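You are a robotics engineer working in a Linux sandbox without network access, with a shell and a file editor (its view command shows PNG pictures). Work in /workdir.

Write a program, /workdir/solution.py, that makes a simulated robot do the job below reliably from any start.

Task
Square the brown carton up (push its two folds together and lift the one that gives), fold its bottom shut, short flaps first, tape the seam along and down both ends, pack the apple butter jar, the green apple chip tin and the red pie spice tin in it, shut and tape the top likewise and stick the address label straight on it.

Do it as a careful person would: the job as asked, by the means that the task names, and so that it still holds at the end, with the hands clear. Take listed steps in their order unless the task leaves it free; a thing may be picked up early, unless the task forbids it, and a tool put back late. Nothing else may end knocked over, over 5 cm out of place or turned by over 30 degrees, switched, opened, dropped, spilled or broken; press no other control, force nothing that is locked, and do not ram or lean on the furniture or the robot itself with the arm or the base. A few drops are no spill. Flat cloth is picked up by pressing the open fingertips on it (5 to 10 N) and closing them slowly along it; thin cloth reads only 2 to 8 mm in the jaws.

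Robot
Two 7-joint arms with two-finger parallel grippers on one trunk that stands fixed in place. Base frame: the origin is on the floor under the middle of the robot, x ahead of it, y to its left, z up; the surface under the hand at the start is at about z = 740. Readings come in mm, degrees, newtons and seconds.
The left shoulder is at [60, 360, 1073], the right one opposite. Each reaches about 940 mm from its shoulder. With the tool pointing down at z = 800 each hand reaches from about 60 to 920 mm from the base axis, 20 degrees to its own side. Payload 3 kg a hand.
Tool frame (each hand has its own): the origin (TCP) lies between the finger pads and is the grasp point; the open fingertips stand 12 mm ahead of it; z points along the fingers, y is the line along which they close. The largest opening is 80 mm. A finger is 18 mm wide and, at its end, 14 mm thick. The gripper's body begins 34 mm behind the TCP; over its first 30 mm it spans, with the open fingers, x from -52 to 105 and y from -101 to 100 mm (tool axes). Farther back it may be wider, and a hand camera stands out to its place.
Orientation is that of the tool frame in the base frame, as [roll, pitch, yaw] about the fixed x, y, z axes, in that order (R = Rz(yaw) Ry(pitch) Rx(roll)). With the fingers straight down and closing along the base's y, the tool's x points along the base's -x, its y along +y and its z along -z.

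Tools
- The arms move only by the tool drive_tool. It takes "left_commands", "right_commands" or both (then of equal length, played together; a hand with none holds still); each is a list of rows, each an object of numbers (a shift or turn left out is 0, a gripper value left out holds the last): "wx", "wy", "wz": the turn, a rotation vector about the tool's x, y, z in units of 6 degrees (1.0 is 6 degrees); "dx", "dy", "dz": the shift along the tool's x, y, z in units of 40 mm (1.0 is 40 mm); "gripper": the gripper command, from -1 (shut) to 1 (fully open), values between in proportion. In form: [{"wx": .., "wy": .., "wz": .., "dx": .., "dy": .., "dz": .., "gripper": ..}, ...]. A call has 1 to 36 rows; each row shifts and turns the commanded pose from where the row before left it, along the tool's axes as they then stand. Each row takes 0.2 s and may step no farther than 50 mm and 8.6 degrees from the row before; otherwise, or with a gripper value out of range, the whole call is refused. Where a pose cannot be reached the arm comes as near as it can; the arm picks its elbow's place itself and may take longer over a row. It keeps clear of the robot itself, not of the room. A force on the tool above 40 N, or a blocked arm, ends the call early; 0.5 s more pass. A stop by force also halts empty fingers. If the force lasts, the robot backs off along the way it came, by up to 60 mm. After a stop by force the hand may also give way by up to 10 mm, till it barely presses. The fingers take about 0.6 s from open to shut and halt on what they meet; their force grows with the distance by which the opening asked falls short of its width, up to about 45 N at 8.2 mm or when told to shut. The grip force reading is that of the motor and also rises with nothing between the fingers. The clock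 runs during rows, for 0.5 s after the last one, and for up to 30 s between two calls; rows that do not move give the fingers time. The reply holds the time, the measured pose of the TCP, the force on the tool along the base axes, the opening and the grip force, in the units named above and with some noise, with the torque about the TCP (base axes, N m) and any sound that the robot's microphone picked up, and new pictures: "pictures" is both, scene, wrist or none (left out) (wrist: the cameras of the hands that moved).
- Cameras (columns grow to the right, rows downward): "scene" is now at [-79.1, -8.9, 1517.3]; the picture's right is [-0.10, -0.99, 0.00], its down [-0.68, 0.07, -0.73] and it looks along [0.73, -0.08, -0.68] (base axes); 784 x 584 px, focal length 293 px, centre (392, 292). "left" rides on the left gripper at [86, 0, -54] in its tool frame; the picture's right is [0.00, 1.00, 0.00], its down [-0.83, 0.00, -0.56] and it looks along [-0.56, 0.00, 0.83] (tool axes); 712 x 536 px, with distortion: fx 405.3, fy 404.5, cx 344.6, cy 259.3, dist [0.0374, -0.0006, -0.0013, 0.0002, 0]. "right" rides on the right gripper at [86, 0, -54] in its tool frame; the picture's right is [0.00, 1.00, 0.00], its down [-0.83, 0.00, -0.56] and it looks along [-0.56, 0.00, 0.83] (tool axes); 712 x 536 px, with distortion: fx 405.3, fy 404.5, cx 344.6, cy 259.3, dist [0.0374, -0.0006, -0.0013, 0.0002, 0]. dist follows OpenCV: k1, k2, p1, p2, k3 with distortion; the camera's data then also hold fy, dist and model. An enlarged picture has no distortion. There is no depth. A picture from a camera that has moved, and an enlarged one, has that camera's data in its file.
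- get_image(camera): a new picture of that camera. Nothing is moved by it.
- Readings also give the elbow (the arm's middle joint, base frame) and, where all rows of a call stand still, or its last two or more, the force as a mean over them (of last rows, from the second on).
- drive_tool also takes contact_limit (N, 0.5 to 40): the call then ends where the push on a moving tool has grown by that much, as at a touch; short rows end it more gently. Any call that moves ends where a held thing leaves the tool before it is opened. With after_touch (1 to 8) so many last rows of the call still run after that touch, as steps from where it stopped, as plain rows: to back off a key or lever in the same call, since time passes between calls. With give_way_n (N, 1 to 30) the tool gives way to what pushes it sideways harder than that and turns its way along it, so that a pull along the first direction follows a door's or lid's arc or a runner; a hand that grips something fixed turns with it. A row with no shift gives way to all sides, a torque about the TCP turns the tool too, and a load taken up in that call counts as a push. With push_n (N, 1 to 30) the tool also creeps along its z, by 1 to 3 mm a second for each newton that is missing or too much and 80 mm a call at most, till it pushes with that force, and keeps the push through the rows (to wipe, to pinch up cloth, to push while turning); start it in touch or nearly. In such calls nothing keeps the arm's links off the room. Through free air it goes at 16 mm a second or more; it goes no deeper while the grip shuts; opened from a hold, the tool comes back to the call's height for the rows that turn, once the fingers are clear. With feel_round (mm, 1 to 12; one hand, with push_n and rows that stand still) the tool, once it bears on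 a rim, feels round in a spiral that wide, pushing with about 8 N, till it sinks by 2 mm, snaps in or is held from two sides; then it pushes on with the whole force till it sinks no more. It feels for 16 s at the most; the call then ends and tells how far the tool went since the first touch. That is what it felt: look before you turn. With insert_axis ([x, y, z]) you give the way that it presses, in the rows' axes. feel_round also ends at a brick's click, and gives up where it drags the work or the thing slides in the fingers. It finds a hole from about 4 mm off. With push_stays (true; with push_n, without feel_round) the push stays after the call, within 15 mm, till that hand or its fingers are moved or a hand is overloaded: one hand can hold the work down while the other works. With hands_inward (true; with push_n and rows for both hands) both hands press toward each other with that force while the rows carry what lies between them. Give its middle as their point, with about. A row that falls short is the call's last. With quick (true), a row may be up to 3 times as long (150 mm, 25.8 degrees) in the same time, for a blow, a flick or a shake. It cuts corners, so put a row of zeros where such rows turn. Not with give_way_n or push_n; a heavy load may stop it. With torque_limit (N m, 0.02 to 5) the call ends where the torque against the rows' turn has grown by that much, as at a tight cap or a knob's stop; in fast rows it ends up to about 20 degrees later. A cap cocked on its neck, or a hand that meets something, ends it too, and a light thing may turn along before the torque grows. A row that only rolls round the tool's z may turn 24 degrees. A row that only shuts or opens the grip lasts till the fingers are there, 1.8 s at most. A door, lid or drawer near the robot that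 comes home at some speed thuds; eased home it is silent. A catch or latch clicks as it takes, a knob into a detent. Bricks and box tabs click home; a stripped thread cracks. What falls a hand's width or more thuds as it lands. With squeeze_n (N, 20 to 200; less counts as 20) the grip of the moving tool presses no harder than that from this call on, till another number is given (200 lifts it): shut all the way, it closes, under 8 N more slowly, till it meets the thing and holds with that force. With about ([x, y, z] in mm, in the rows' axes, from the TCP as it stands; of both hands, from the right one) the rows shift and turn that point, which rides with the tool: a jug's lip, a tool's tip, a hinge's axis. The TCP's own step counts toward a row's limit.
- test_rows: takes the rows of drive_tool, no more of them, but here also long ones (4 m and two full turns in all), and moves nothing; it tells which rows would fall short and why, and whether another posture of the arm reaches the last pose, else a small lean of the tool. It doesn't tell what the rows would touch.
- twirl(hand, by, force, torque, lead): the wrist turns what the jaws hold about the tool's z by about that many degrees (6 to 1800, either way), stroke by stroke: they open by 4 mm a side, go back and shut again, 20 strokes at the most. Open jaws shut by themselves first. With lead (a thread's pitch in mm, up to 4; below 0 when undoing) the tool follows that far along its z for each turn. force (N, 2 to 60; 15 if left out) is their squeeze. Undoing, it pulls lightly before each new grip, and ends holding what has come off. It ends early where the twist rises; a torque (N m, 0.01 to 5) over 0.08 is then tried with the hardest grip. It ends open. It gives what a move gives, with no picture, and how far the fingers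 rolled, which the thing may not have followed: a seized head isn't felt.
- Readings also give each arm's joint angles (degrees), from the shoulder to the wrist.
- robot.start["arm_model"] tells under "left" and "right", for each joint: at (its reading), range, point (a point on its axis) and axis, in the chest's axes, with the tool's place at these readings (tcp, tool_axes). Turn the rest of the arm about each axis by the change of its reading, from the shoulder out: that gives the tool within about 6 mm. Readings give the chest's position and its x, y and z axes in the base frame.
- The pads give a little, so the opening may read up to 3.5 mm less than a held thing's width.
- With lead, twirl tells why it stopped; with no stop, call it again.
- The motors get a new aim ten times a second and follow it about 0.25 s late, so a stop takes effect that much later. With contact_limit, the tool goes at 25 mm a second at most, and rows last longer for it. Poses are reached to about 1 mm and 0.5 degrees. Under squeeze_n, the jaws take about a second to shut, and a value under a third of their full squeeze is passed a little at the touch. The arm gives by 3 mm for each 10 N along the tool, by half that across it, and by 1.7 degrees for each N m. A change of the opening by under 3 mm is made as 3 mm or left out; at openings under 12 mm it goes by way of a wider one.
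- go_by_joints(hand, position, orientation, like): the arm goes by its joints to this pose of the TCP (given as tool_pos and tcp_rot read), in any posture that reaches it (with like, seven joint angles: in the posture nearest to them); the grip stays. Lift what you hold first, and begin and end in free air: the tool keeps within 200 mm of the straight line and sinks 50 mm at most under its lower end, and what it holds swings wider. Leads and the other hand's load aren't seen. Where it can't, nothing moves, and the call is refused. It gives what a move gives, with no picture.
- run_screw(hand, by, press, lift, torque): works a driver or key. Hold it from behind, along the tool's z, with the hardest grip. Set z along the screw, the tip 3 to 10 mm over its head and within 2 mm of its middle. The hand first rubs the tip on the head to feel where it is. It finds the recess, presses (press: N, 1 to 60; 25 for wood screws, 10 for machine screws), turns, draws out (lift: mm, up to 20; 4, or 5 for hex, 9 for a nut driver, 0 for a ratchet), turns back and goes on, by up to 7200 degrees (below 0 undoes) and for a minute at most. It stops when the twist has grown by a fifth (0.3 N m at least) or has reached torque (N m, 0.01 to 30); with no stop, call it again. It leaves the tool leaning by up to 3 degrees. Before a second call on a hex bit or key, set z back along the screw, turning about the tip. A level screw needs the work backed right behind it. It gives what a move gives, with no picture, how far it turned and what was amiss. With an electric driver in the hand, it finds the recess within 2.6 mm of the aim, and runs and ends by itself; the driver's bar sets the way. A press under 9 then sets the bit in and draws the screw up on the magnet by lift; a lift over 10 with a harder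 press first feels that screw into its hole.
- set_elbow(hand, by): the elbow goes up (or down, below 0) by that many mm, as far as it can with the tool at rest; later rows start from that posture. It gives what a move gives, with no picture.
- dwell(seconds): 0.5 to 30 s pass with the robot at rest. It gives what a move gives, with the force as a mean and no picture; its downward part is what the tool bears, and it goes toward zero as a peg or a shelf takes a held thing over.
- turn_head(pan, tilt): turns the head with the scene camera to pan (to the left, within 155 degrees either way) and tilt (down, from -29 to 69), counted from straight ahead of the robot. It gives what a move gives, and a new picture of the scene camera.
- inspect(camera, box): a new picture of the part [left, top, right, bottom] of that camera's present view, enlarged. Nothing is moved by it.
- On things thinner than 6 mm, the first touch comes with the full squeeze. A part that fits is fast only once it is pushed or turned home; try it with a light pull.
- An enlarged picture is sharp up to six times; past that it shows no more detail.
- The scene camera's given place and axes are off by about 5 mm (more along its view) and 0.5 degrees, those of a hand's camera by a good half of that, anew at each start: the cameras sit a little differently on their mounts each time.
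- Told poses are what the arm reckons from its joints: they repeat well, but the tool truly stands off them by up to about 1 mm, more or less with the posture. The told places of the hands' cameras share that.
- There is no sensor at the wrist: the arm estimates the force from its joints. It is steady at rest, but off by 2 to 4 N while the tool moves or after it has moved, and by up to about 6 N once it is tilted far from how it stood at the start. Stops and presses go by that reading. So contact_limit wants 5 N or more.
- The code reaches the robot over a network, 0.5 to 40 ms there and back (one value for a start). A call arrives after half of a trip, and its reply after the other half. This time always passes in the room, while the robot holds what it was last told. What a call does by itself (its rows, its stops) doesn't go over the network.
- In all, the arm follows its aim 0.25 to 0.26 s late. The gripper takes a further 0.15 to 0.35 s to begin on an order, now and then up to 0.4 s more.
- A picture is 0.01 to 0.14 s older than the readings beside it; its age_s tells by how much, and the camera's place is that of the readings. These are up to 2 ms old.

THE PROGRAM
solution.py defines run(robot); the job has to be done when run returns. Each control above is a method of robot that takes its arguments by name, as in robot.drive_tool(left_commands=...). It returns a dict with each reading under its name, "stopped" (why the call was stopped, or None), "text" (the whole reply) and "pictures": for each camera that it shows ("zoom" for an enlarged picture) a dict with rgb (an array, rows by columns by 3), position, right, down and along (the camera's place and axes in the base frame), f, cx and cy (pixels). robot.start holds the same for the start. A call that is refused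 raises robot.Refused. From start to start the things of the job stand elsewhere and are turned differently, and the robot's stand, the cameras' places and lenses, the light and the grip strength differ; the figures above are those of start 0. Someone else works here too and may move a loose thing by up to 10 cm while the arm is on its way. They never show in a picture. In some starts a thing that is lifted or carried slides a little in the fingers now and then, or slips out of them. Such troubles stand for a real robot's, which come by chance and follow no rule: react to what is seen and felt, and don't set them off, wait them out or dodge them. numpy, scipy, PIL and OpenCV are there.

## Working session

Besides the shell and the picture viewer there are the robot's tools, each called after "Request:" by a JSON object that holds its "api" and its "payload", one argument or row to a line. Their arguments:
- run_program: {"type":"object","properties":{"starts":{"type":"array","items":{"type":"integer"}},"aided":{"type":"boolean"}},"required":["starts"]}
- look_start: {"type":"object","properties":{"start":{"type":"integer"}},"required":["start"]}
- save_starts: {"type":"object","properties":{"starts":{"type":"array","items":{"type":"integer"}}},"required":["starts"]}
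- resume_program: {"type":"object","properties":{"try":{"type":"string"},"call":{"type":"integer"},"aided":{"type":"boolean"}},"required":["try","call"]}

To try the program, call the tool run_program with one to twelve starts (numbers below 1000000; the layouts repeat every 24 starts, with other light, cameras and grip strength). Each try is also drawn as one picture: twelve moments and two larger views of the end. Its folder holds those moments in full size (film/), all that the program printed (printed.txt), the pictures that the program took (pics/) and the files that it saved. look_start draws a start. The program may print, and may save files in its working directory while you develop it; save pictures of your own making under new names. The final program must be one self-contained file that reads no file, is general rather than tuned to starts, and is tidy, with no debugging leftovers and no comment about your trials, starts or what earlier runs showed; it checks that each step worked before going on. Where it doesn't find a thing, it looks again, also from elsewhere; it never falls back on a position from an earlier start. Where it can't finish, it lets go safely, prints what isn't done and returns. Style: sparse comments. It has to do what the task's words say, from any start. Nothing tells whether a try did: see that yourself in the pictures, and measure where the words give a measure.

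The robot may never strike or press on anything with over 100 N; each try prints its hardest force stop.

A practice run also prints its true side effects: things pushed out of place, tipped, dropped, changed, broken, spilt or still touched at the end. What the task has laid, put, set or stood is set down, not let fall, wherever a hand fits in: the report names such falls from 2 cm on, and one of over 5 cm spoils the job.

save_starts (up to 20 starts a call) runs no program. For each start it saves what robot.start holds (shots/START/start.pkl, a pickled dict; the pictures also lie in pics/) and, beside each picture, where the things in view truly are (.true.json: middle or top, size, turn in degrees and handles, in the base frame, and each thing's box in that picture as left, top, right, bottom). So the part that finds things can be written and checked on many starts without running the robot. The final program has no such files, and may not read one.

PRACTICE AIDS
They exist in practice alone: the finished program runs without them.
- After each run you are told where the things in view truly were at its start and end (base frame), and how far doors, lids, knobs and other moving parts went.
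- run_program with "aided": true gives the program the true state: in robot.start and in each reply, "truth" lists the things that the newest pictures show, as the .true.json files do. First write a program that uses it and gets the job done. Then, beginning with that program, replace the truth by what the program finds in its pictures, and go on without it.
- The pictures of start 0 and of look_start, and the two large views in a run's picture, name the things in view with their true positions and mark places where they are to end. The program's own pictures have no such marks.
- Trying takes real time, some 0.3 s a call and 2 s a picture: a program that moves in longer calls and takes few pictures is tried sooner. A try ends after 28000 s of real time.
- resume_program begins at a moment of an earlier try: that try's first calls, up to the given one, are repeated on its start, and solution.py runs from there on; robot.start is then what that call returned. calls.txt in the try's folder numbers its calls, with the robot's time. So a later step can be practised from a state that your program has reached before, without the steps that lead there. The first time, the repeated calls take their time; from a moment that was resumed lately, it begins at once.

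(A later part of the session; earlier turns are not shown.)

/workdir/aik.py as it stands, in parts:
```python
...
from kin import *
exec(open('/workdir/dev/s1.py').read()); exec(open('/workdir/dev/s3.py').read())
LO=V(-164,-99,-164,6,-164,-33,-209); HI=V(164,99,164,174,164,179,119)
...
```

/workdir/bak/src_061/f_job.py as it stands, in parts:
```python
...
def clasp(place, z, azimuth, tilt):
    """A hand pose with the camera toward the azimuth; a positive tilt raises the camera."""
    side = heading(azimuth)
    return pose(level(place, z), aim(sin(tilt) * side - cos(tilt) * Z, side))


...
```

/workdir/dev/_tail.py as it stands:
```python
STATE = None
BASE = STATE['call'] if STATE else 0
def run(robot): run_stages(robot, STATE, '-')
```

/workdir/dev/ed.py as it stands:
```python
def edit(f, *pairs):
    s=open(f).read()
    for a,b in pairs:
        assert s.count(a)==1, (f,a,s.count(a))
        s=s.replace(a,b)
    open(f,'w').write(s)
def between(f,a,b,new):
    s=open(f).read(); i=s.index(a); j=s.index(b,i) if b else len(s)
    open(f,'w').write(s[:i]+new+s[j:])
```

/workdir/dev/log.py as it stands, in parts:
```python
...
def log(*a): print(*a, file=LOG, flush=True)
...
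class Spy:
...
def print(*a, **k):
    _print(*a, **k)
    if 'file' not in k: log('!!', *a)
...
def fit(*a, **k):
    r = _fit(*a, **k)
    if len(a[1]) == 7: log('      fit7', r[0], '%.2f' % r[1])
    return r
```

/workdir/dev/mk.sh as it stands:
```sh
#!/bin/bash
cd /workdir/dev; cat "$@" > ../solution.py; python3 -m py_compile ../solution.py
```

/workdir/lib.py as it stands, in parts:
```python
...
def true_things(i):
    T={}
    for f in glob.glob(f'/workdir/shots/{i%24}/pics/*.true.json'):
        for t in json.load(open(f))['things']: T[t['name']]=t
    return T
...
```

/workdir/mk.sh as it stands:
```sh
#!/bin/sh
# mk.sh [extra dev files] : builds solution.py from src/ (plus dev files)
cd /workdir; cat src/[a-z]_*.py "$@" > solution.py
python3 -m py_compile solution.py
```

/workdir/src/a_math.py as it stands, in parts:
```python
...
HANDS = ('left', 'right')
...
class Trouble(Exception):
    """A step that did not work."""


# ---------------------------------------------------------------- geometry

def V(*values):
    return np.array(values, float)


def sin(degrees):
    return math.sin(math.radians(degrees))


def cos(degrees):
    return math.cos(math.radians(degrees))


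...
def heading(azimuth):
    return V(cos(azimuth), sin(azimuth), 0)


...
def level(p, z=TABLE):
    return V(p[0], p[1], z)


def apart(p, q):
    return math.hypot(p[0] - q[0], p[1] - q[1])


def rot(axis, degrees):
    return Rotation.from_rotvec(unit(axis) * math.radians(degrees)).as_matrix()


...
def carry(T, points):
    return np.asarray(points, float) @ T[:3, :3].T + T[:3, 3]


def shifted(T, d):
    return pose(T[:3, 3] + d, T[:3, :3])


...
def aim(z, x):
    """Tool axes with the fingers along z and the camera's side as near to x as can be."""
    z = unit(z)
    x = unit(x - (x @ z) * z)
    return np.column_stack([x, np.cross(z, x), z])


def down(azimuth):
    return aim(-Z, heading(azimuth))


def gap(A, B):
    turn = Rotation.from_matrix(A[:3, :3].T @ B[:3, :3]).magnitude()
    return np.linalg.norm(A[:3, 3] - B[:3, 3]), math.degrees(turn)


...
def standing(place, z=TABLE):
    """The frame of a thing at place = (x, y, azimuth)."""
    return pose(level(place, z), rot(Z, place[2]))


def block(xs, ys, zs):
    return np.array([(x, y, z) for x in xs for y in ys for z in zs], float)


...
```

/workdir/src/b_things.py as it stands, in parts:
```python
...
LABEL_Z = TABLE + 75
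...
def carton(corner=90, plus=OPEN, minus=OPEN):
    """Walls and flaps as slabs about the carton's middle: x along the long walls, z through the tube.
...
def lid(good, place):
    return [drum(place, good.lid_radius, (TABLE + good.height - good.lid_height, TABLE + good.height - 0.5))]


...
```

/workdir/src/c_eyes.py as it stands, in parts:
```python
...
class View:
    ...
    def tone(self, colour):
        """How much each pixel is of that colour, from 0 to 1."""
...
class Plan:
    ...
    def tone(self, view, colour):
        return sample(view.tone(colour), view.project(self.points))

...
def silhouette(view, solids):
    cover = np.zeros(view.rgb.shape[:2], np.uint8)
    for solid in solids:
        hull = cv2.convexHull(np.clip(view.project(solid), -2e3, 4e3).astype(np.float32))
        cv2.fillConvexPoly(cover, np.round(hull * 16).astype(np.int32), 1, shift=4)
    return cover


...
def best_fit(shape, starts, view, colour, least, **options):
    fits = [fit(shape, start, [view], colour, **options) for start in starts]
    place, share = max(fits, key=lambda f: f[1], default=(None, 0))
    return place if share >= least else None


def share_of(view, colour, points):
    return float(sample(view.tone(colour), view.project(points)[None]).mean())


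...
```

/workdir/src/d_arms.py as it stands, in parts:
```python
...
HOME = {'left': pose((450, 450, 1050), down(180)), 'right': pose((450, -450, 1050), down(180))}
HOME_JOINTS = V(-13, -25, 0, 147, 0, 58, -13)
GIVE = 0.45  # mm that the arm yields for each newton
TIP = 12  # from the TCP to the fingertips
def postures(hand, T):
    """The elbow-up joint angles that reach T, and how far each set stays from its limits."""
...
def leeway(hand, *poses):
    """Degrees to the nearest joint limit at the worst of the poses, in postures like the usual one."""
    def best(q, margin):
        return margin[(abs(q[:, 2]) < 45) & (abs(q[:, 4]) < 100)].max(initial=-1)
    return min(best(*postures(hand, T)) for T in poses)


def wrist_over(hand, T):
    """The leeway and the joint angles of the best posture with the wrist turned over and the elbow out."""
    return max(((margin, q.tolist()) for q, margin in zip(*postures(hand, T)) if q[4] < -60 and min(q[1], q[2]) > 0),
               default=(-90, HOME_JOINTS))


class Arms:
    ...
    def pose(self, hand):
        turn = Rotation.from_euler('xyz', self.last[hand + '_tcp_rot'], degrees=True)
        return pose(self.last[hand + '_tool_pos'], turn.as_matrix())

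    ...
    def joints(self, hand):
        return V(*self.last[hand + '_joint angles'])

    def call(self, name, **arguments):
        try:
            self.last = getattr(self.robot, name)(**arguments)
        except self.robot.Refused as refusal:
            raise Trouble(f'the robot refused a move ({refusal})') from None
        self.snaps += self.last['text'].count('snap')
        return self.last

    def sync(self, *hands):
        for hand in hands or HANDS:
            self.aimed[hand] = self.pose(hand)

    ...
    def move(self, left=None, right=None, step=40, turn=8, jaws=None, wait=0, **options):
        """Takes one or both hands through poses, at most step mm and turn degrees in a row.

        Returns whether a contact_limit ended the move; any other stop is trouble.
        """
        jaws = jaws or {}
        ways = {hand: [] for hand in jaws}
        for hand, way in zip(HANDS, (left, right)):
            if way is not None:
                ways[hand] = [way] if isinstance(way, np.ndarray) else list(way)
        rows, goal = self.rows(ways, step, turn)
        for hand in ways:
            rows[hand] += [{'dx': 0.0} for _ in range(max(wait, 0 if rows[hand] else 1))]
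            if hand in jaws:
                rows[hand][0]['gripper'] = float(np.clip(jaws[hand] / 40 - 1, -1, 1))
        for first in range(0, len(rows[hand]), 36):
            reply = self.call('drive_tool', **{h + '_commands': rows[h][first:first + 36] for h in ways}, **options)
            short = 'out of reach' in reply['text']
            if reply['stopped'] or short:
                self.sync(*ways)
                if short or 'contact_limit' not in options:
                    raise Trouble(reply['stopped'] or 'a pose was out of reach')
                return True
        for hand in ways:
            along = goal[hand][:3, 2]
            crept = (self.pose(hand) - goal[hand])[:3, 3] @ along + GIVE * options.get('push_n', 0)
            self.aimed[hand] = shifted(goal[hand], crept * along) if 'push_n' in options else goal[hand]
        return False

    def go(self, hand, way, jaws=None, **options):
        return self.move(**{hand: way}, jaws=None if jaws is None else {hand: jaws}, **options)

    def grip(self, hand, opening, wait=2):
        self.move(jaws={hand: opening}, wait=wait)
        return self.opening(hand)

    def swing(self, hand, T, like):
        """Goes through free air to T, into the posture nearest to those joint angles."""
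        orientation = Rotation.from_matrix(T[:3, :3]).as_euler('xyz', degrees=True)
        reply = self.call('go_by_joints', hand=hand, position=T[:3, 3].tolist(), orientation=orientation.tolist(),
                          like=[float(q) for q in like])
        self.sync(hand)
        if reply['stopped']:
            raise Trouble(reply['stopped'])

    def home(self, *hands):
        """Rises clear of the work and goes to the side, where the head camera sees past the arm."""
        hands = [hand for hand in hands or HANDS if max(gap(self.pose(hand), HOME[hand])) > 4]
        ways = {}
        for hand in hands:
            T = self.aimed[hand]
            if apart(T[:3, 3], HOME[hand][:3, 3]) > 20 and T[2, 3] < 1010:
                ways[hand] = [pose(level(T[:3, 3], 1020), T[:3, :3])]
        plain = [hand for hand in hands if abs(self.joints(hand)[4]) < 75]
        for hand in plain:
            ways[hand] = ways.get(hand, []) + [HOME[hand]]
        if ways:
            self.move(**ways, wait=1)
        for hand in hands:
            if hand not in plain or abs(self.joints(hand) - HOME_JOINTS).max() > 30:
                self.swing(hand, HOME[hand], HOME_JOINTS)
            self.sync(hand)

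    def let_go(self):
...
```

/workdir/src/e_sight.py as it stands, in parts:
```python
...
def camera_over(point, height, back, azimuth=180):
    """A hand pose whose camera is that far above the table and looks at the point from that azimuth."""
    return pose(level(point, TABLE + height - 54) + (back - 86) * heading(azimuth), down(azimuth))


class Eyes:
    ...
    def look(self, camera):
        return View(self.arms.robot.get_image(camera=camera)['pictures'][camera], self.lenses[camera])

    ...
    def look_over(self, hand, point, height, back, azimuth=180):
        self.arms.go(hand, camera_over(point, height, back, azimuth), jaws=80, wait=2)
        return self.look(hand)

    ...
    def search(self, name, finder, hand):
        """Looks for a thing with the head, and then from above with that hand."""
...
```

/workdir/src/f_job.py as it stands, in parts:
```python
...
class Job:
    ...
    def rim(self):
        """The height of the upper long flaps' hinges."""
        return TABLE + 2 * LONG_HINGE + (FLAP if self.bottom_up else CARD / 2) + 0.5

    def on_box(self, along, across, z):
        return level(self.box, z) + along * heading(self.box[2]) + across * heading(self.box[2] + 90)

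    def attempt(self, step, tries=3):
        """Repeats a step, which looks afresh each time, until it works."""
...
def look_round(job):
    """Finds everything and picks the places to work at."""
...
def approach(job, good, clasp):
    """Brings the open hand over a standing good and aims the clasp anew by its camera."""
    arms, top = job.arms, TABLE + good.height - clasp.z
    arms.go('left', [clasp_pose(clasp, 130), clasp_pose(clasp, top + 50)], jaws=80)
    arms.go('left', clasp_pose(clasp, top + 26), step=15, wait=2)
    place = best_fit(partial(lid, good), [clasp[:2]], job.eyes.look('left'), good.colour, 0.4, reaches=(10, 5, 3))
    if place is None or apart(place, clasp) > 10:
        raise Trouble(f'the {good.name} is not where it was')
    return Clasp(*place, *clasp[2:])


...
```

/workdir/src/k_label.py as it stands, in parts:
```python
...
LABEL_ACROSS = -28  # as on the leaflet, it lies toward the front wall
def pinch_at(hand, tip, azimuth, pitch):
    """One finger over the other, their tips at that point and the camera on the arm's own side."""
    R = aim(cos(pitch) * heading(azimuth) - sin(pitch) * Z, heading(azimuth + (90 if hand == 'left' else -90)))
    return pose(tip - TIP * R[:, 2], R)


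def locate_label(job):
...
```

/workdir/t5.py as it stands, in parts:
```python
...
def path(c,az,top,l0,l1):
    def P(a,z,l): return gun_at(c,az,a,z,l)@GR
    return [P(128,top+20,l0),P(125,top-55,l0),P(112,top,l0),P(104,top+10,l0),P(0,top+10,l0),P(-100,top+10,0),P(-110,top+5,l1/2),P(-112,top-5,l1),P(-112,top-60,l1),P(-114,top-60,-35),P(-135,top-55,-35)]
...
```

View /workdir/v/a.png

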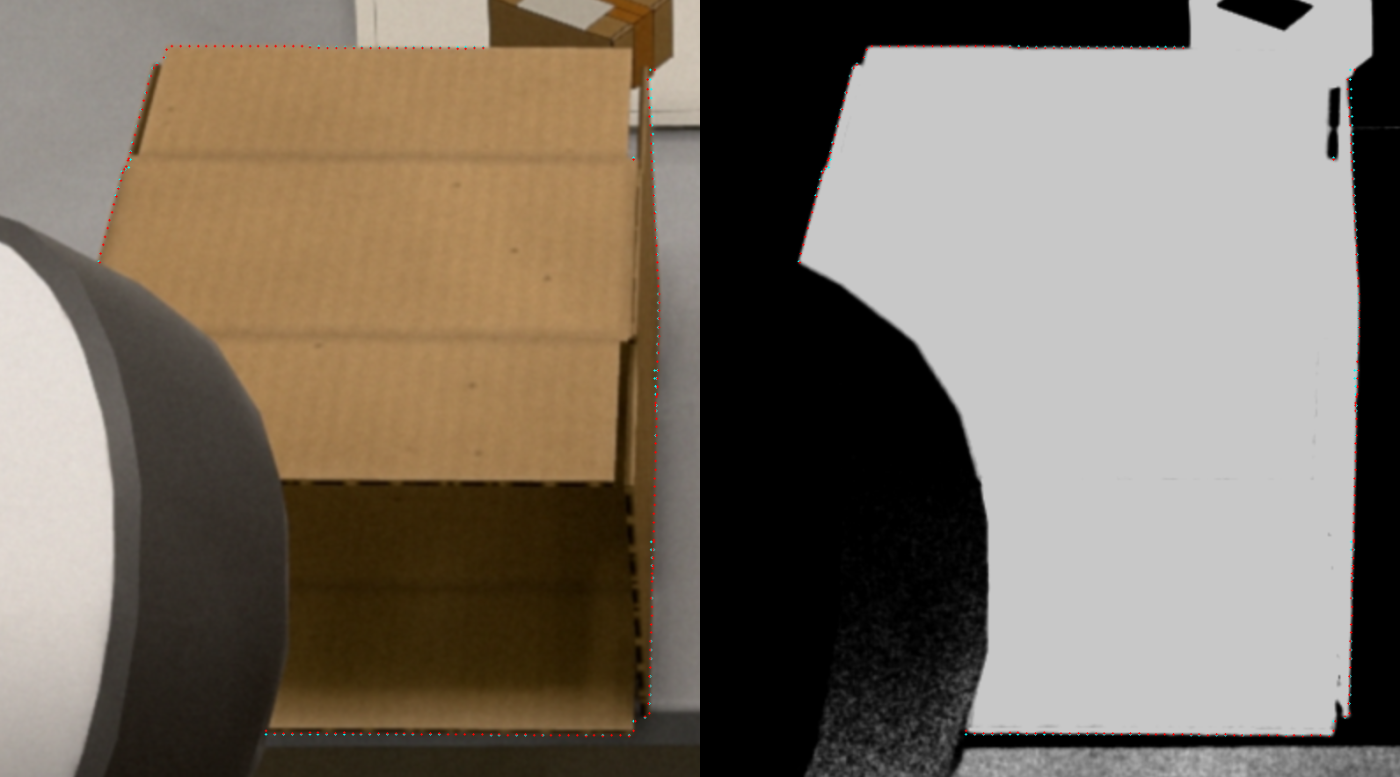

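```bash
cd /workdir; sed -n '/== gunback/,$p' runs/070_start23/log.txt | cut -c1-220 | grep -v "^  File\|^    [a-z~^]"; echo; sed -n '/== gunback/,$p' runs/070_start9/log.txt | cut -c1-220| grep -v "^  File\|^    [a-z~^]"
```

```text
== gunback done, call 413, t=908 box [601.9  14.2   2.1]
414 [908.5] inspe _logged_box:1920>locate_box:833  [606.0, -57.0, 792.0] -178.0 90
415 [912.0] drive locate_box:841>look_over:741 |l p516.7,11.7,1080.8 F0.4,0.8,0.8 o79.9 g0 q7,5,31,112,-3,64,41 
416 [912.0] get_i locate_box:841>look_over:742 back B=90.0 back T=90.3 front B=90.0 front T=90.3 left B=89.7 left T=90.0 left wall=89.9 right T=90.0 right wall=89.9 [606.0, -57.0, 792.0] -178.0 90
417 [915.2] drive locate_box:843>home:687 |l p449.4,450.5,1049.7 F-0.2,0.1,1.3 o79.9 g0 q-13,-24,-0,147,0,57,-13 
      box standing [601.8  14.5   2.2] [91.8 84.  90.  84.7 90.2]
      locate_standing [85. 90. 85. 90.]
418 [915.2] inspe search:776>zoom_across:738  [606.0, -57.0, 792.0] -178.0 90
419 [917.9] drive locate_label:1764>look_over:741 |r p608.4,-301.2,955.7 F-1.1,0.0,-1.1 o79.9 g0 q7,9,-1,125,0,46,5 
420 [917.9] get_i locate_label:1764>look_over:742 back T=90.3 front B=90.0 front T=90.3 left B=89.7 left T=90.0 left wall=89.9 right T=90.0 right wall=89.9 [606.0, -57.0, 792.0] -178.0 90
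421 [920.3] drive locate_label:1765>home:687 |r p450.2,-449.3,1050.4 F-0.6,-0.3,-1.2 o79.9 g0 q-2,-25,-10,147,-5,57,-9 
!! Trying again: the robot refused a move (it found no way there; nothing moved)
422 [920.3] inspe search:776>zoom_across:738  [606.0, -57.0, 792.0] -178.0 90
423 [922.6] drive locate_label:1764>look_over:741 |r p608.4,-301.4,954.8 F-0.4,0.1,-2.1 o79.9 g0 q7,9,-1,125,0,46,5 
424 [922.6] get_i locate_label:1764>look_over:742 back T=90.3 front B=90.0 front T=90.3 left B=89.7 left T=90.0 left wall=89.9 right T=90.0 right wall=89.9 [606.0, -57.0, 792.0] -178.0 90
425 [925.0] drive locate_label:1765>home:687 |r p450.0,-450.8,1050.0 F-1.1,-1.1,-1.2 o79.9 g0 q-2,-25,-10,147,-5,58,-9 
!! Trying again: the robot refused a move (it found no way there; nothing moved)
426 [925.0] inspe search:776>zoom_across:738  [606.0, -57.0, 792.0] -178.0 90
427 [927.3] drive locate_label:1764>look_over:741 |r p608.2,-300.3,954.8 F-0.6,-0.1,-2.3 o79.9 g0 q7,9,-1,125,-0,46,6 
428 [927.3] get_i locate_label:1764>look_over:742 back T=90.3 front B=90.0 front T=90.3 left B=89.7 left T=90.0 left wall=89.9 right T=90.0 right wall=89.9 [606.0, -57.0, 792.0] -178.0 90
429 [929.7] drive locate_label:1765>home:687 |r p450.4,-449.6,1050.2 F-0.7,-1.4,0.4 o79.9 g0 q-2,-25,-10,147,-5,58,-9 
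!! FAILED label at call 429: Trouble('the robot refused a move (it found no way there; nothing moved)')
Traceback (most recent call last):
<run_path>.Trouble: the robot refused a move (it found no way there; nothing moved)


== gunback done, call 420, t=895 box [520.1  77.2  10. ]
421 [895.4] inspe _logged_box:1920>locate_box:833 back T=90.3 left T=90.0 right T=90.0 [534.0, 7.0, 792.0] -170.0 90
422 [898.4] drive locate_box:841>look_over:741 |l p436.4,61.3,1079.6 F-0.8,-1.1,1.9 o80.0 g0 q-10,-17,45,130,14,63,38 
423 [898.4] get_i locate_box:841>look_over:742 back T=90.3 front B=90.0 front T=90.3 left T=90.0 left wall=89.9 right T=90.0 right wall=89.9 [534.0, 7.0, 792.0] -170.0 90
424 [901.2] drive locate_box:843>home:687 |l p449.8,450.3,1050.4 F-3.0,-2.4,0.4 o80.0 g0 q-22,-25,8,147,4,57,-16 
      box standing [520.1  77.3  10. ] [93.6 84.5 90.  85.  90.3]
      locate_standing [85. 90. 85. 90.]
425 [901.2] inspe search:776>zoom_across:738 back T=90.3 left T=90.0 right T=90.0 [534.0, 7.0, 792.0] -170.0 90
426 [906.4] drive locate_label:1764>look_over:741 |l p314.4,-298.5,957.8 F-0.5,-1.4,0.8 o80.0 g0 q35,43,45,85,-32,65,64 left hand out of reach, approached as far as the arm can: row 20 (row 20: the arm would meet the oth
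!! Trying again: a pose was out of reach
427 [907.1] drive stick_label:1802>let_go:703 |l p314.4,-298.7,957.4 F-0.3,-1.4,0.9 o80.0 g0 q35,43,45,85,-32,65,64 left hand out of reach, approached as far as the arm can: row 1 (row 1: the arm would meet the other arm
428 [907.8] drive let_go:706>home:687 |l p314.5,-298.7,957.5 F-0.4,-1.4,0.9 o80.0 g0 q35,43,45,85,-32,65,64 left hand out of reach, approached as far as the arm can: row 1 (row 1: the arm would meet the other arm; short 
429 [908.5] drive search:773>home:687 |l p314.4,-298.7,957.4 F-0.4,-1.5,1.0 o80.0 g0 q35,43,45,85,-32,65,64 left hand out of reach, approached as far as the arm can: row 1 (row 1: the arm would meet the other arm; short 
!! Trying again: a pose was out of reach
430 [909.2] drive stick_label:1802>let_go:703 |l p314.5,-298.7,957.4 F-0.4,-1.5,1.0 o80.0 g0 q35,43,45,85,-32,65,64 left hand out of reach, approached as far as the arm can: row 1 (row 1: the arm would meet the other arm
431 [910.0] drive let_go:706>home:687 |l p314.4,-298.7,957.5 F-0.4,-1.4,0.9 o80.0 g0 q35,43,45,85,-32,65,64 left hand out of reach, approached as far as the arm can: row 1 (row 1: the arm would meet the other arm; short 
432 [910.6] drive search:773>home:687 |l p314.4,-298.7,957.5 F-0.3,-1.4,1.0 o80.0 g0 q35,43,45,85,-32,65,64 left hand out of reach, approached as far as the arm can: row 1 (row 1: the arm would meet the other arm; short 
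!! FAILED label at call 432: Trouble('a pose was out of reach')
Traceback (most recent call last):
<run_path>.Trouble: a pose was out of reach
```

```bash
cd /workdir; for d in runs/061_* runs/070_*; do echo -n "$(basename $d): "; grep -o '"label": [^]]*]' $d/state_look.json | tr -d '\n' | sed 's/\.[0-9]*//g'; grep "take_label.*swing" $d/log.txt | head -1 | sed 's/.*|//' | cut -c1-90 | tr -d '\n'; grep "take_label" $d/log.txt | tail -2 | head -1 | sed 's/.* q/ q/' | cut -c1-50; done
```

```text
061_start1: "label": [651, -390, -0]061_start10: "label": [689, -265, -17]061_start11: "label": [594, -267, -2]l p553.5,-266.7,972.7 F0.1,-2.2,-0.7 o79.6 g0 q24,53,51,80,-95,65,10  q26,59,47,74,-98,62,9 
061_start12: "label": [622, -349, -26]r p586.8,-333.0,973.2 F-1.4,-3.0,-0.6 o80.0 g0 q0,-1,2,142,-101,22,32  q-4,8,4,135,-111,22,41 
061_start13: "label": [628, -297, -18]l p590.0,-285.8,972.9 F-1.0,-0.2,0.4 o80.1 g0 q38,47,20,76,-76,36,-5  q39,57,19,64,-74,35,-10 
061_start14: "label": [542, -213, -4]061_start4: "label": [648, -311, -4]061_start5: "label": [599, -239, -0]l p560.9,-240.3,973.8 F0.9,-2.1,1.9 o80.0 g0 q22,50,49,85,-94,65,13  q23,55,45,79,-96,61,12 
061_start6: "label": [543, -257, -17]l p503.9,-246.7,972.9 F-0.4,0.7,2.4 o79.9 g0 q41,32,18,98,-81,36,10  q40,41,18,90,-84,34,10 
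061_start7: "label": [580, -165, 3]l p539.9,-169.2,972.8 F0.5,-0.8,-1.3 o79.6 g0 q9,42,56,102,-94,65,21  q11,47,51,97,-98,63,21 
061_start8: "label": [703, -288, -1]061_start9: "label": [331, -326, -23]070_start0: "label": [626, -370, 19]070_start14: "label": [542, -213, -4]l p502.9,-211.1,972.5 F-1.3,2.2,-1.4 o79.5 g0 q27,34,37,101,-86,52,19  q28,40,33,96,-89,50,18 
070_start15: "label": [592, -376, -8]r p552.2,-370.6,973.2 F0.6,-0.6,-1.3 o80.1 g0 q-105,43,97,150,-124,35,6  q-91,44,83,143,-130,36,10 
070_start16: "label": [699, -249, -1]r p659.1,-250.0,973.2 F-4.1,-3.4,0.3 o80.1 g0 q-57,26,66,127,-116,24,14  q-49,37,59,120,-120,28,13 
070_start17: "label": [576, -331, 10]r p536.5,-339.5,973.1 F-0.3,2.0,-0.2 o80.0 g0 q-105,37,93,148,-131,15,1  q-90,44,80,142,-138,21,4 
070_start18: "label": [567, -319, -10]l p527.2,-313.0,973.4 F-1.7,2.1,-2.0 o80.1 g0 q45,46,21,76,-75,48,4  q45,55,20,67,-77,46,2 
070_start19: "label": [673, -331, 14]r p634.9,-343.7,973.8 F-1.0,-1.3,-1.5 o80.1 g0 q-90,74,86,136,-118,38,-39  q-81,74,79,128,-124,35,-34 
070_start20: "label": [775, -281, 18]070_start21: "label": [707, -253, -24]r p670.5,-238.1,973.3 F-2.5,0.5,0.1 o80.0 g0 q5,12,8,125,-88,29,24  q1,21,10,118,-95,27,28 
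070_start22: "label": [720, -194, 6]070_start23: "label": [632, -300, 1]    hand = job.attempt(take_label)
070_start9: "label": [331, -326, -23]    hand = job.attempt(take_label)
```

```bash
cd /workdir; grep -rh "test_" runs/*/log.txt 2>/dev/null | head -3 | cut -c1-300; grep -rn "test_rows" dev/*.py | head; grep -rh -i "would fall\|all rows\|falls short\|fall short" runs/*/printed.txt | cut -c1-420 | sort | uniq | head -12; grep "427 \[" runs/070_start9/log.txt | cut -c1-600
```

```text
dev/log.py:22:            elif name != 'test_rows':
dev/sol_055.py:1707:            elif name != 'test_rows':
427 [907.1] drive stick_label:1802>let_go:703 |l p314.4,-298.7,957.4 F-0.3,-1.4,0.9 o80.0 g0 q35,43,45,85,-32,65,64 left hand out of reach, approached as far as the arm can: row 1 (row 1: the arm would meet the other arm; short by 10.0 mm and 0.0 degrees)
```

```bash
cd /workdir; cat > t12.py <<'E'
from lib import *
def P(side, tip, az, pitch):
    R = aim(cos(pitch) * heading(az) - sin(pitch) * Z, heading(az + 90*side)); return pose(tip - TIP * R[:, 2], R)
for i in range(24):
    t=true_things(i)['address label']; place=V(*t['centre'][:2], t['yaw']+90)
    s=f'{i:2d} {place} '
    for hand in ('right','left'):
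        for side in (-1,1):
            def at(along,dz,pitch=42): return P(side, level(place, LABEL_Z + dz) + (along - 41) * heading(place[2]), place[2], pitch)
            Ts=[at(-14,0),at(46,112), P(side,V(607,-18,930),1,40), P(side,V(540,-18,866),1,40)]
            res=[]
            for fam in (lambda q: abs(q[:,4])<60, lambda q:q[:,4]<-60, lambda q:q[:,4]>60):
                ms=[]
                for T in Ts:
                    q,m=postures(hand,T); ms.append(m[fam(q)].max(initial=-9))
                res.append('%3d/%3d'%(min(ms[:2]),min(ms[2:])))
            s+=f' |{hand[0]}{side:+d} '+' '.join(res)
    print(s)
E
python3 t12.py
```

```text
 0 [ 626. -371.   19.]  |r-1  -6/ 16  13/ 46  19/ 14 |r+1  -6/ 16  12/ 46  26/ 14 |l-1  -9/ -9  -9/ 49  -9/  8 |l+1  -9/ -9  -9/ 49  -9/  8
 1 [ 650. -390.    0.]  |r-1  -9/ 16  12/ 46  13/ 14 |r+1  -9/ 16  12/ 46  13/ 14 |l-1  -9/ -9  -9/ 49  -9/  8 |l+1  -9/ -9  -9/ 49  -9/  8
 2 [ 673. -275.   13.]  |r-1  -9/ 16  15/ 46  15/ 14 |r+1  -9/ 16  15/ 46  15/ 14 |l-1  -9/ -9  -9/ 49  -9/  8 |l+1  -9/ -9  -9/ 49  -9/  8
 3 [ 600. -240.    0.]  |r-1  -9/ 16  17/ 46  -9/ 14 |r+1  -9/ 16  17/ 46  -8/ 14 |l-1  36/ -9  39/ 49  -9/  8 |l+1  45/ -9  48/ 49  -9/  8
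 4 [ 646. -312.   -4.]  |r-1  -9/ 16  15/ 46  10/ 14 |r+1  -9/ 16  15/ 46  10/ 14 |l-1  14/ -9  12/ 49  -9/  8 |l+1  16/ -9  12/ 49  -9/  8
 5 [ 600. -240.    0.]  |r-1  -9/ 16  17/ 46  -9/ 14 |r+1  -9/ 16  17/ 46  -8/ 14 |l-1  36/ -9  39/ 49  -9/  8 |l+1  45/ -9  48/ 49  -9/  8
 6 [ 542. -258.  -17.]  |r-1  -1/ 16  27/ 46  -9/ 14 |r+1  -2/ 16  28/ 46  -9/ 14 |l-1  -9/ -9  39/ 49   1/  8 |l+1  -9/ -9  54/ 49   1/  8
 7 [ 579. -167.    4.]  |r-1  -9/ 16  21/ 46  -9/ 14 |r+1  -9/ 16  21/ 46  -9/ 14 |l-1  42/ -9  48/ 49  -9/  8 |l+1  52/ -9  56/ 49   7/  8
 8 [ 704. -290.   -1.]  |r-1  -8/ 16  19/ 46  18/ 14 |r+1  -8/ 16  19/ 46  18/ 14 |l-1  -9/ -9  -9/ 49  -9/  8 |l+1  -9/ -9  -9/ 49  -9/  8
 9 [ 331. -328.  -23.]  |r-1  -9/ 16   2/ 46  -9/ 14 |r+1  -9/ 16   3/ 46  -9/ 14 |l-1  -9/ -9  48/ 49  -9/  8 |l+1  -9/ -9  48/ 49  -9/  8
10 [ 689. -266.  -18.]  |r-1   7/ 16  40/ 46  30/ 14 |r+1   7/ 16  40/ 46  30/ 14 |l-1  13/ -9  12/ 49  10/  8 |l+1  34/ -9  29/ 49  10/  8
11 [ 593. -270.   -3.]  |r-1  -9/ 16  16/ 46  -7/ 14 |r+1  -9/ 16  16/ 46  -7/ 14 |l-1  33/ -9  36/ 49  -9/  8 |l+1  43/ -9  44/ 49  -9/  8
12 [ 621. -350.  -27.]  |r-1   3/ 16  36/ 46  22/ 14 |r+1   3/ 16  36/ 46  22/ 14 |l-1  10/ -9   6/ 49  -9/  8 |l+1  25/ -9  19/ 49  -9/  8
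13 [ 627. -298.  -19.]  |r-1   0/ 16  34/ 46   8/ 14 |r+1   0/ 16  34/ 46   8/ 14 |l-1  15/ -9  21/ 49  -9/  8 |l+1  39/ -9  36/ 49  -9/  8
14 [ 541. -214.   -5.]  |r-1  -9/ 16  24/ 46  -9/ 14 |r+1  -9/ 16  24/ 46  -9/ 14 |l-1  39/ -9  45/ 49  -7/  8 |l+1  50/ -9  56/ 49  -7/  8
15 [ 592. -377.   -8.]  |r-1  -9/ 16  10/ 46   5/ 14 |r+1  -9/ 16  10/ 46   5/ 14 |l-1  -9/ -9  -9/ 49  -9/  8 |l+1  -9/ -9  -9/ 49  -9/  8
16 [ 699. -251.   -1.]  |r-1  -6/ 16  21/ 46  19/ 14 |r+1  -6/ 16  21/ 46  19/ 14 |l-1  18/ -9  21/ 49  -9/  8 |l+1  25/ -9  21/ 49  -9/  8
17 [ 574. -333.   11.]  |r-1  -9/ 16   2/ 46  10/ 14 |r+1  -9/ 16   2/ 46  10/ 14 |l-1  -9/ -9  -9/ 49  -9/  8 |l+1  -9/ -9  -9/ 49  -9/  8
18 [ 566. -320.  -11.]  |r-1  -9/ 16  18/ 46  -9/ 14 |r+1  -9/ 16  18/ 46  -9/ 14 |l-1  27/ -9  30/ 49  -9/  8 |l+1  41/ -9  38/ 49  -9/  8
19 [ 673. -333.   15.]  |r-1  -9/ 16  18/ 46  17/ 14 |r+1  -9/ 16  15/ 46  20/ 14 |l-1  -9/ -9  -9/ 49  -9/  8 |l+1  -9/ -9  -9/ 49  -9/  8
20 [ 774. -282.   19.]  |r-1   2/ 16  27/ 46  23/ 14 |r+1   2/ 16  22/ 46  29/ 14 |l-1  -9/ -9  -9/ 49  -9/  8 |l+1  -9/ -9  -9/ 49  -9/  8
21 [ 706. -255.  -25.]  |r-1  19/ 16  52/ 46  32/ 14 |r+1  18/ 16  52/ 46  32/ 14 |l-1  24/ -9   3/ 49  21/  8 |l+1  34/ -9  29/ 49  21/  8
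22 [ 720. -196.    6.]  |r-1  -4/ 16  21/ 46  21/ 14 |r+1  -4/ 16  21/ 46  21/ 14 |l-1  24/ -9  29/ 49  -9/  8 |l+1  33/ -9  30/ 49  -9/  8
23 [ 632. -300.    1.]  |r-1  -9/ 16  12/ 46   8/ 14 |r+1  -9/ 16  12/ 46   8/ 14 |l-1  21/ -9  19/ 49  -9/  8 |l+1  23/ -9  19/ 49  -9/  8
```

```bash
cd /workdir; cat > t12.py <<'E'
from lib import *
def P(side, tip, az, pitch, skew):
    R = aim(cos(pitch) * heading(az) - sin(pitch) * Z, heading(az + 90*side))
    n = sin(pitch)*heading(az)+cos(pitch)*Z
    R = rot(n, skew) @ R
    return pose(tip - TIP * R[:, 2], R)
for i in range(24):
    t=true_things(i)['address label']; place=V(*t['centre'][:2], t['yaw']+90)
    s=f'{i:2d} {place} '
    hand='right'
    for skew in (-35,-20,20,35):
        side=-1 if skew>0 else 1
        for side in (-1,):
            def at(along,dz,pitch=42): return P(side, level(place, LABEL_Z + dz) + (along - 41) * heading(place[2]), place[2], pitch, skew)
            Ts=[at(-14,0),at(46,112), P(side,V(607,-18,930),1,40,skew), P(side,V(540,-18,866),1,40,skew)]
            res=[]
            for fam in (lambda q: abs(q[:,4])<60, lambda q:q[:,4]<-60, lambda q:q[:,4]>60):
                ms=[]
                for T in Ts:
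                    q,m=postures(hand,T); ms.append(m[fam(q)].max(initial=-9))
                res.append('%3d/%3d'%(min(ms[:2]),min(ms[2:])))
            s+=f' |{skew:+d} '+' '.join(res)
    print(s)
E
python3 t12.py; cat x.sh; ls dev
```

```text
 0 [ 626. -371.   19.]  |-35  -9/ 57  18/ 60  -1/ -9 |-20  -9/ 21   6/ 49   6/  8 |+20  27/ -9  31/ 18  17/ 18 |+35  34/ -9  -8/  8  12/  9
 1 [ 650. -390.    0.]  |-35  14/ 57  43/ 60  24/ -9 |-20  -6/ 21  25/ 49  17/  8 |+20   1/ -9  20/ 18  22/ 18 |+35  25/ -9  27/  8  21/  9
 2 [ 673. -275.   13.]  |-35  12/ 57  46/ 60  23/ -9 |-20  -5/ 21  24/ 49  13/  8 |+20   6/ -9  26/ 18  25/ 18 |+35  29/ -9  21/  8  21/  9
 3 [ 600. -240.    0.]  |-35  -9/ 57  35/ 60   7/ -9 |-20  12/ 21  37/ 49   2/  8 |+20  -9/ -9   9/ 18   9/ 18 |+35  -3/ -9  13/  8  22/  9
 4 [ 646. -312.   -4.]  |-35  36/ 57  40/ 60  10/ -9 |-20   9/ 21  41/ 49  28/  8 |+20  -9/ -9  13/ 18  15/ 18 |+35   5/ -9  18/  8  25/  9
 5 [ 600. -240.    0.]  |-35  -9/ 57  35/ 60   7/ -9 |-20  12/ 21  37/ 49   2/  8 |+20  -9/ -9   9/ 18   9/ 18 |+35  -3/ -9  13/  8  22/  9
 6 [ 542. -258.  -17.]  |-35  32/ 57  35/ 60  -9/ -9 |-20  23/ 21  27/ 49   9/  8 |+20  -9/ -9   2/ 18  -9/ 18 |+35  -9/ -9  -9/  8   1/  9
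 7 [ 579. -167.    4.]  |-35  -9/ 57  37/ 60   1/ -9 |-20  18/ 21  35/ 49   9/  8 |+20  -9/ -9   7/ 18   0/ 18 |+35  -9/ -9  10/  8  17/  9
 8 [ 704. -290.   -1.]  |-35  41/ 57  50/ 60   7/ -9 |-20  12/ 21  46/ 49  30/  8 |+20  -5/ -9  18/ 18  19/ 18 |+35  11/ -9  22/  8  28/  9
 9 [ 331. -328.  -23.]  |-35   3/ 57   6/ 60  -8/ -9 |-20  -8/ 21  -3/ 49  -3/  8 |+20  -9/ -9  -8/ 18  -9/ 18 |+35  -9/ -9  -9/  8  -9/  9
10 [ 689. -266.  -18.]  |-35  56/ 57  58/ 60  -9/ -9 |-20  47/ 21  49/ 49   3/  8 |+20  -9/ -9  11/ 18  11/ 18 |+35  -9/ -9   7/  8  11/  9
11 [ 593. -270.   -3.]  |-35  -9/ 57  33/ 60   8/ -9 |-20  11/ 21  35/ 49   0/  8 |+20  -9/ -9   7/ 18  10/ 18 |+35  -3/ -9  13/  8  22/  9
12 [ 621. -350.  -27.]  |-35  44/ 57  45/ 60  -9/ -9 |-20  35/ 21  38/ 49   7/  8 |+20  -9/ -9   6/ 18   3/ 18 |+35  -9/ -9  -4/  8   6/  9
13 [ 627. -298.  -19.]  |-35  43/ 57  45/ 60  -9/ -9 |-20  34/ 21  38/ 49  10/  8 |+20  -9/ -9   6/ 18   3/ 18 |+35  -9/ -9   3/  8   9/  9
14 [ 541. -214.   -5.]  |-35  -9/ 57  32/ 60  -5/ -9 |-20  22/ 21  27/ 49  -9/  8 |+20  -9/ -9   1/ 18  -9/ 18 |+35  -9/ -9   0/  8  11/  9
15 [ 592. -377.   -8.]  |-35  26/ 57  31/ 60  17/ -9 |-20   2/ 21  32/ 49   8/  8 |+20  -9/ -9  -7/ 18  14/ 18 |+35   6/ -9  -9/  8  27/  9
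16 [ 699. -251.   -1.]  |-35  47/ 57  51/ 60  -5/ -9 |-20  16/ 21  50/ 49  30/  8 |+20  -8/ -9  16/ 18  18/ 18 |+35   6/ -9  19/  8  24/  9
17 [ 574. -333.   11.]  |-35   1/ 57  30/ 60  -9/ -9 |-20  -9/ 21  15/ 49  -9/  8 |+20   3/ -9   5/ 18  25/ 18 |+35  21/ -9  15/  8  15/  9
18 [ 566. -320.  -11.]  |-35  -9/ 57  29/ 60   6/ -9 |-20  14/ 21  29/ 49   8/  8 |+20  -9/ -9  -2/ 18   5/ 18 |+35  -9/ -9  -9/  8  19/  9
19 [ 673. -333.   15.]  |-35   1/ 57  33/ 60  16/ -9 |-20  -9/ 21  15/ 49  12/  8 |+20  16/ -9  30/ 18  27/ 18 |+35  35/ -9   3/  8  17/  9
20 [ 774. -282.   19.]  |-35  10/ 57  41/ 60  21/ -9 |-20  -1/ 21  22/ 49  20/  8 |+20  29/ -9  26/ 18  22/ 18 |+35  35/ -9  -9/  8  21/  9
21 [ 706. -255.  -25.]  |-35  59/ 57  59/ 60  -9/ -9 |-20  55/ 21  57/ 49  -9/  8 |+20  -9/ -9  17/ 18  13/ 18 |+35  -9/ -9   3/  8   4/  9
22 [ 720. -196.    6.]  |-35  43/ 57  55/ 60   3/ -9 |-20  15/ 21  51/ 49  30/  8 |+20  -2/ -9  20/ 18  21/ 18 |+35  13/ -9  23/  8  28/  9
23 [ 632. -300.    1.]  |-35  29/ 57  37/ 60  16/ -9 |-20   3/ 21  36/ 49   8/  8 |+20  -9/ -9  16/ 18  17/ 18 |+35  10/ -9  21/  8  29/  9
#!/bin/sh
# x.sh dev/file.py state.json : runs exp(job) from that state
cd /workdir; { echo "STATE = _json.loads('''$(cat $2)''')"; echo "BASE = STATE['call']"
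cat <<'F'
def run(robot):
    job = Job(Spy(robot)); restore(job, STATE)
    try: exp(job)
    except Exception as t: print('FAILED', repr(t)); log(_tb.format_exc())
F
} > dev/_tail.py; ./mk.sh dev/log.py $1 dev/_tail.py; grep -o '"call": [0-9]*' $2
_tail.py
base.py
dbg.py
e1.py
e2.py
e3.py
e4.py
e60.py
e61.py
ed.py
log.py
mk.sh
r.py
r_full.py
s1.json
s1.py
s2.py
s3.py
s4.py
sol_055.py
stages.py
survey.py
x1.py
x2.py
x3.py
x4.py
x5.py
x6.py
x7.py
```

```bash
cd /workdir; cat dev/ed.py; cat > /tmp/e.py <<'E'
import sys; sys.path.insert(0,'/workdir/dev')
from ed import *
edit('f_job', """    place = best_fit(partial(lid, good), [clasp[:2]], job.eyes.look('left'), good.colour, 0.4, reaches=(10, 5, 3))
    if place is None or apart(place, clasp) > 10:
""", """    view = job.eyes.look('left')
    place, _ = fit(partial(lid, good), V(*clasp[:2]), [view], good.colour, (10, 5, 3))
    if apart(place, clasp) > 10 or view.tone(good.colour)[silhouette(view, lid(good, place)) > 0].mean() < 0.55:
""")
edit('d_arms', """        hands = [hand for hand in hands or HANDS if max(gap(self.pose(hand), HOME[hand])) > 4]
        ways = {}
        for hand in hands:
            T = self.aimed[hand]
            if apart(T[:3, 3], HOME[hand][:3, 3]) > 20 and T[2, 3] < 1010:
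                ways[hand] = [pose(level(T[:3, 3], 1020), T[:3, :3])]
        plain = [hand for hand in hands if abs(self.joints(hand)[4]) < 75]
        for hand in plain:
            ways[hand] = ways.get(hand, []) + [HOME[hand]]
        if ways:
            self.move(**ways, wait=1)
        for hand in hands:
            if hand not in plain or abs(self.joints(hand) - HOME_JOINTS).max() > 30:
                self.swing(hand, HOME[hand], HOME_JOINTS)
            self.sync(hand)
""", """        def away(hand):
            return max(gap(self.pose(hand), HOME[hand])) > 4

        hands, ways = hands or HANDS, {}
        for hand in filter(away, hands):
            T = self.aimed[hand]
            if apart(T[:3, 3], HOME[hand][:3, 3]) > 20 and T[2, 3] < 1010:
                ways[hand] = [pose(level(T[:3, 3], 1020), T[:3, :3])]
            if abs(self.joints(hand)[4]) < 75:
                ways[hand] = ways.get(hand, []) + [HOME[hand]]
        if ways:
            with contextlib.suppress(OutOfReach):
                self.move(**ways, wait=1)
            self.sync(*ways)
        for hand in hands:
            if away(hand) or abs(self.joints(hand) - HOME_JOINTS).max() > 30:
                self.swing(hand, HOME[hand], HOME_JOINTS)
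""")
edit('d_arms', """            raise Trouble(f'the robot refused a move ({refusal})') from None
""", """            raise OutOfReach(f'the robot refused a move ({refusal})') from None
""")
edit('d_arms', """            short = 'out of reach' in reply['text']
            if reply['stopped'] or short:
                self.sync(*ways)
                if short or 'contact_limit' not in options:
                    raise Trouble(reply['stopped'] or 'a pose was out of reach')
                return True
""", """            if reply['stopped']:
                self.sync(*ways)
                if 'contact_limit' in options:
                    return True
                raise Trouble(reply['stopped'])
            if 'out of reach' in reply['text']:
                self.sync(*ways)
                raise OutOfReach('a pose was out of reach')
""")
edit('a_math', '''    """A step that did not work."""
''', '''    """A step that did not work."""


class OutOfReach(Trouble):
    """A move that the arm could not make."""
''')
edit('d_arms', """HOME_JOINTS = V(""", """ASIDE = pose((280, -740, 1150), down(120))  # where the right hand waits while the left one works on its side
HOME_JOINTS = V(""")
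edit('d_arms', """    def swing(self, hand, T, like):""", """    def reaches(self, hand, way):
        rows, _ = self.rows({hand: way}, 60, 20)
        text = self.robot.test_rows(**{hand + '_commands': rows[hand]})['text']
        print('TEST', text[:700])
        return 'out of reach' not in text

    def swing(self, hand, T, like):""")
E
python3 /tmp/e.py
```

```text
def edit(f, *pairs):
    s=open(f).read()
    for a,b in pairs:
        assert s.count(a)==1, (f,a,s.count(a))
        s=s.replace(a,b)
    open(f,'w').write(s)
def between(f,a,b,new):
    s=open(f).read(); i=s.index(a); j=s.index(b,i) if b else len(s)
    open(f,'w').write(s[:i]+new+s[j:])Traceback (most recent call last):
  File "/tmp/e.py", line 3, in <module>
    edit('f_job', """    place = best_fit(partial(lid, good), [clasp[:2]], job.eyes.look('left'), good.colour, 0.4, reaches=(10, 5, 3))
    ~~~~^^^^^^^^^^^^^^^^^^^^^^^^^^^^^^^^^^^^^^^^^^^^^^^^^^^^^^^^^^^^^^^^^^^^^^^^^^^^^^^^^^^^^^^^^^^^^^^^^^^^^^^^^^^^^^^^^^^^^^^^^^^^^^^
        if place is None or apart(place, clasp) > 10:
        ^^^^^^^^^^^^^^^^^^^^^^^^^^^^^^^^^^^^^^^^^^^^^
    ...<2 lines>...
        if apart(place, clasp) > 10 or view.tone(good.colour)[silhouette(view, lid(good, place)) > 0].mean() < 0.55:
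        ^^^^^^^^^^^^^^^^^^^^^^^^^^^^^^^^^^^^^^^^^^^^^^^^^^^^^^^^^^^^^^^^^^^^^^^^^^^^^^^^^^^^^^^^^^^^^^^^^^^^^^^^^^^^
    """)
    ^^^^
  File "/workdir/dev/ed.py", line 2, in edit
    s=open(f).read()
      ~~~~^^^
FileNotFoundError: [Errno 2] No such file or directory: 'f_job'
```

```bash
cd /workdir; cat >> dev/ed.py <<'E'

def ed(name, a, b): edit(f'/workdir/src/{name}.py', (a, b))
def btw(name, a, b, new): between(f'/workdir/src/{name}.py', a, b, new)
E
sed -i 's/^edit(/ed(/' /tmp/e.py
python3 - <<'E'
s=open('/tmp/e.py').read()
a=s.index('""", """            if reply[\'stopped\']:'); b=s.index('""")',a+5)
s=s[:a]+'''""", """            if 'out of reach' in reply['text']:
                self.sync(*ways)
                raise OutOfReach('a pose was out of reach')
            if reply['stopped']:
                self.sync(*ways)
                if 'contact_limit' not in options:
                    raise Trouble(reply['stopped'])
                return True
'''+s[b:]
s+='''
btw('k_label', 'def locate_label', 'def stick_label', """def locate_label(job):
    arms, place = job.arms, job.eyes.search('address label', find_label, 'right')
    hand = 'right' if leeway('right', camera_over(place, 270, 110, place[2] + 180)) > 8 else 'left'
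    if hand == 'left':
        arms.go('right', ASIDE)
    view = job.eyes.look_over(hand, place, 270, 110, place[2] + 180)
    arms.home(hand)
    place = best_fit(label_sheet, [place], view, 'white', 0.6, reaches=(8, 4, 2))
    if place is None:
        raise Trouble('the address label is not where it was')
    job.label = place


def at_feeder(job, hand, along, dz):
    place = job.label
    return pinch_at(hand, level(place, LABEL_Z + dz) + (along - 41) * heading(place[2]), place[2], 42)


def at_carton(job, hand, along, dz):
    return pinch_at(hand, job.on_box(54 + along, LABEL_ACROSS, job.rim() + 2 + dz), job.box[2], 40)


def reach_for_label(job):
    \\"\\"\\"Brings a hand over the label, in a posture from which it gets all the way to the carton.\\"\\"\\"
    def room_in_joints(hand):
        return min(wrist_over(hand, at_feeder(job, hand, *leg))[0] for leg in ((-14, 0), (46, 112)))

    arms = job.arms
    for hand in sorted(HANDS, key=room_in_joints, reverse=True):
        way = [at_feeder(job, hand, *leg) for leg in ((-14, 3), (0, 0), (46, 112), (46, 162))]
        way += [at_carton(job, hand, *leg) for leg in ((-57, 130), (-57, 76), (-93, 19), (-125, 24))]
        with contextlib.suppress(OutOfReach):
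            if hand == 'left':
                arms.go('right', ASIDE)
            arms.swing(hand, at_feeder(job, hand, 10, 150), wrist_over(hand, way[0])[1])
            if arms.reaches(hand, way):
                return hand
        arms.home(hand)
    raise Trouble('neither hand gets at the address label')


def take_label(job):
    \\"\\"\\"Pinches the end that stands out from the feeder and peels the label back off its liner.\\"\\"\\"
    def white_on_feeder():
        points = carry(standing(job.label, LABEL_Z), block(range(-20, 41, 5), range(-25, 26, 5), (0,)))
        return share_of(job.eyes.look(hand), 'white', points)

    locate_label(job)
    arms, hand = job.arms, reach_for_label(job)
    at = partial(at_feeder, job, hand)
    arms.go(hand, [at(10, 150), at(-14, 45)], jaws=40, step=25)
    arms.go(hand, [at(-14, 3), at(0, 0)], step=8, wait=1)
    before = white_on_feeder()
    if before < 0.25:
        raise Trouble('the address label is not under the fingers')
    arms.go(hand, at(0, 10), jaws=0, step=2, wait=3)
    arms.go(hand, [at(n - n * cos(45), n * sin(45)) for n in (18, 48, 88, 128, 158)], step=8, wait=2)
    if white_on_feeder() > before / 2:
        arms.grip(hand, 40)
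        raise Trouble('the address label has stayed on the feeder')
    return hand


""")
btw('k_label', "    arms, azimuth = job.arms, job.box[2]", "    arms.go(hand, [shifted(arms.aimed[hand], 50", """    arms, at = job.arms, partial(at_carton, job, hand)
""")
'''
open('/tmp/e.py','w').write(s)
E
python3 /tmp/e.py
cat > dev/x8.py <<'E'
def run(robot):
    job = Job(Spy(robot))
    try:
        look_round(job)
        job.box, job.bottom_up = job.site.work.copy(), False
        print(job.box, job.label)
        hand = job.attempt(take_label)
        at = partial(at_carton, job, hand)
        job.arms.go(hand, [shifted(job.arms.aimed[hand], 50 * Z), at(-57, 130), at(-57, 88)], step=25, wait=3)
        print(hand, job.arms.joints(hand))
        job.arms.reaches(hand, [shifted(job.arms.aimed[hand], 700*X)])
        job.eyes.look('scene')
    except Exception as t: print('FAILED', repr(t)); log(_tb.format_exc())
BASE=0
E
./mk.sh dev/log.py dev/x8.py
```

```text
(no output)
```

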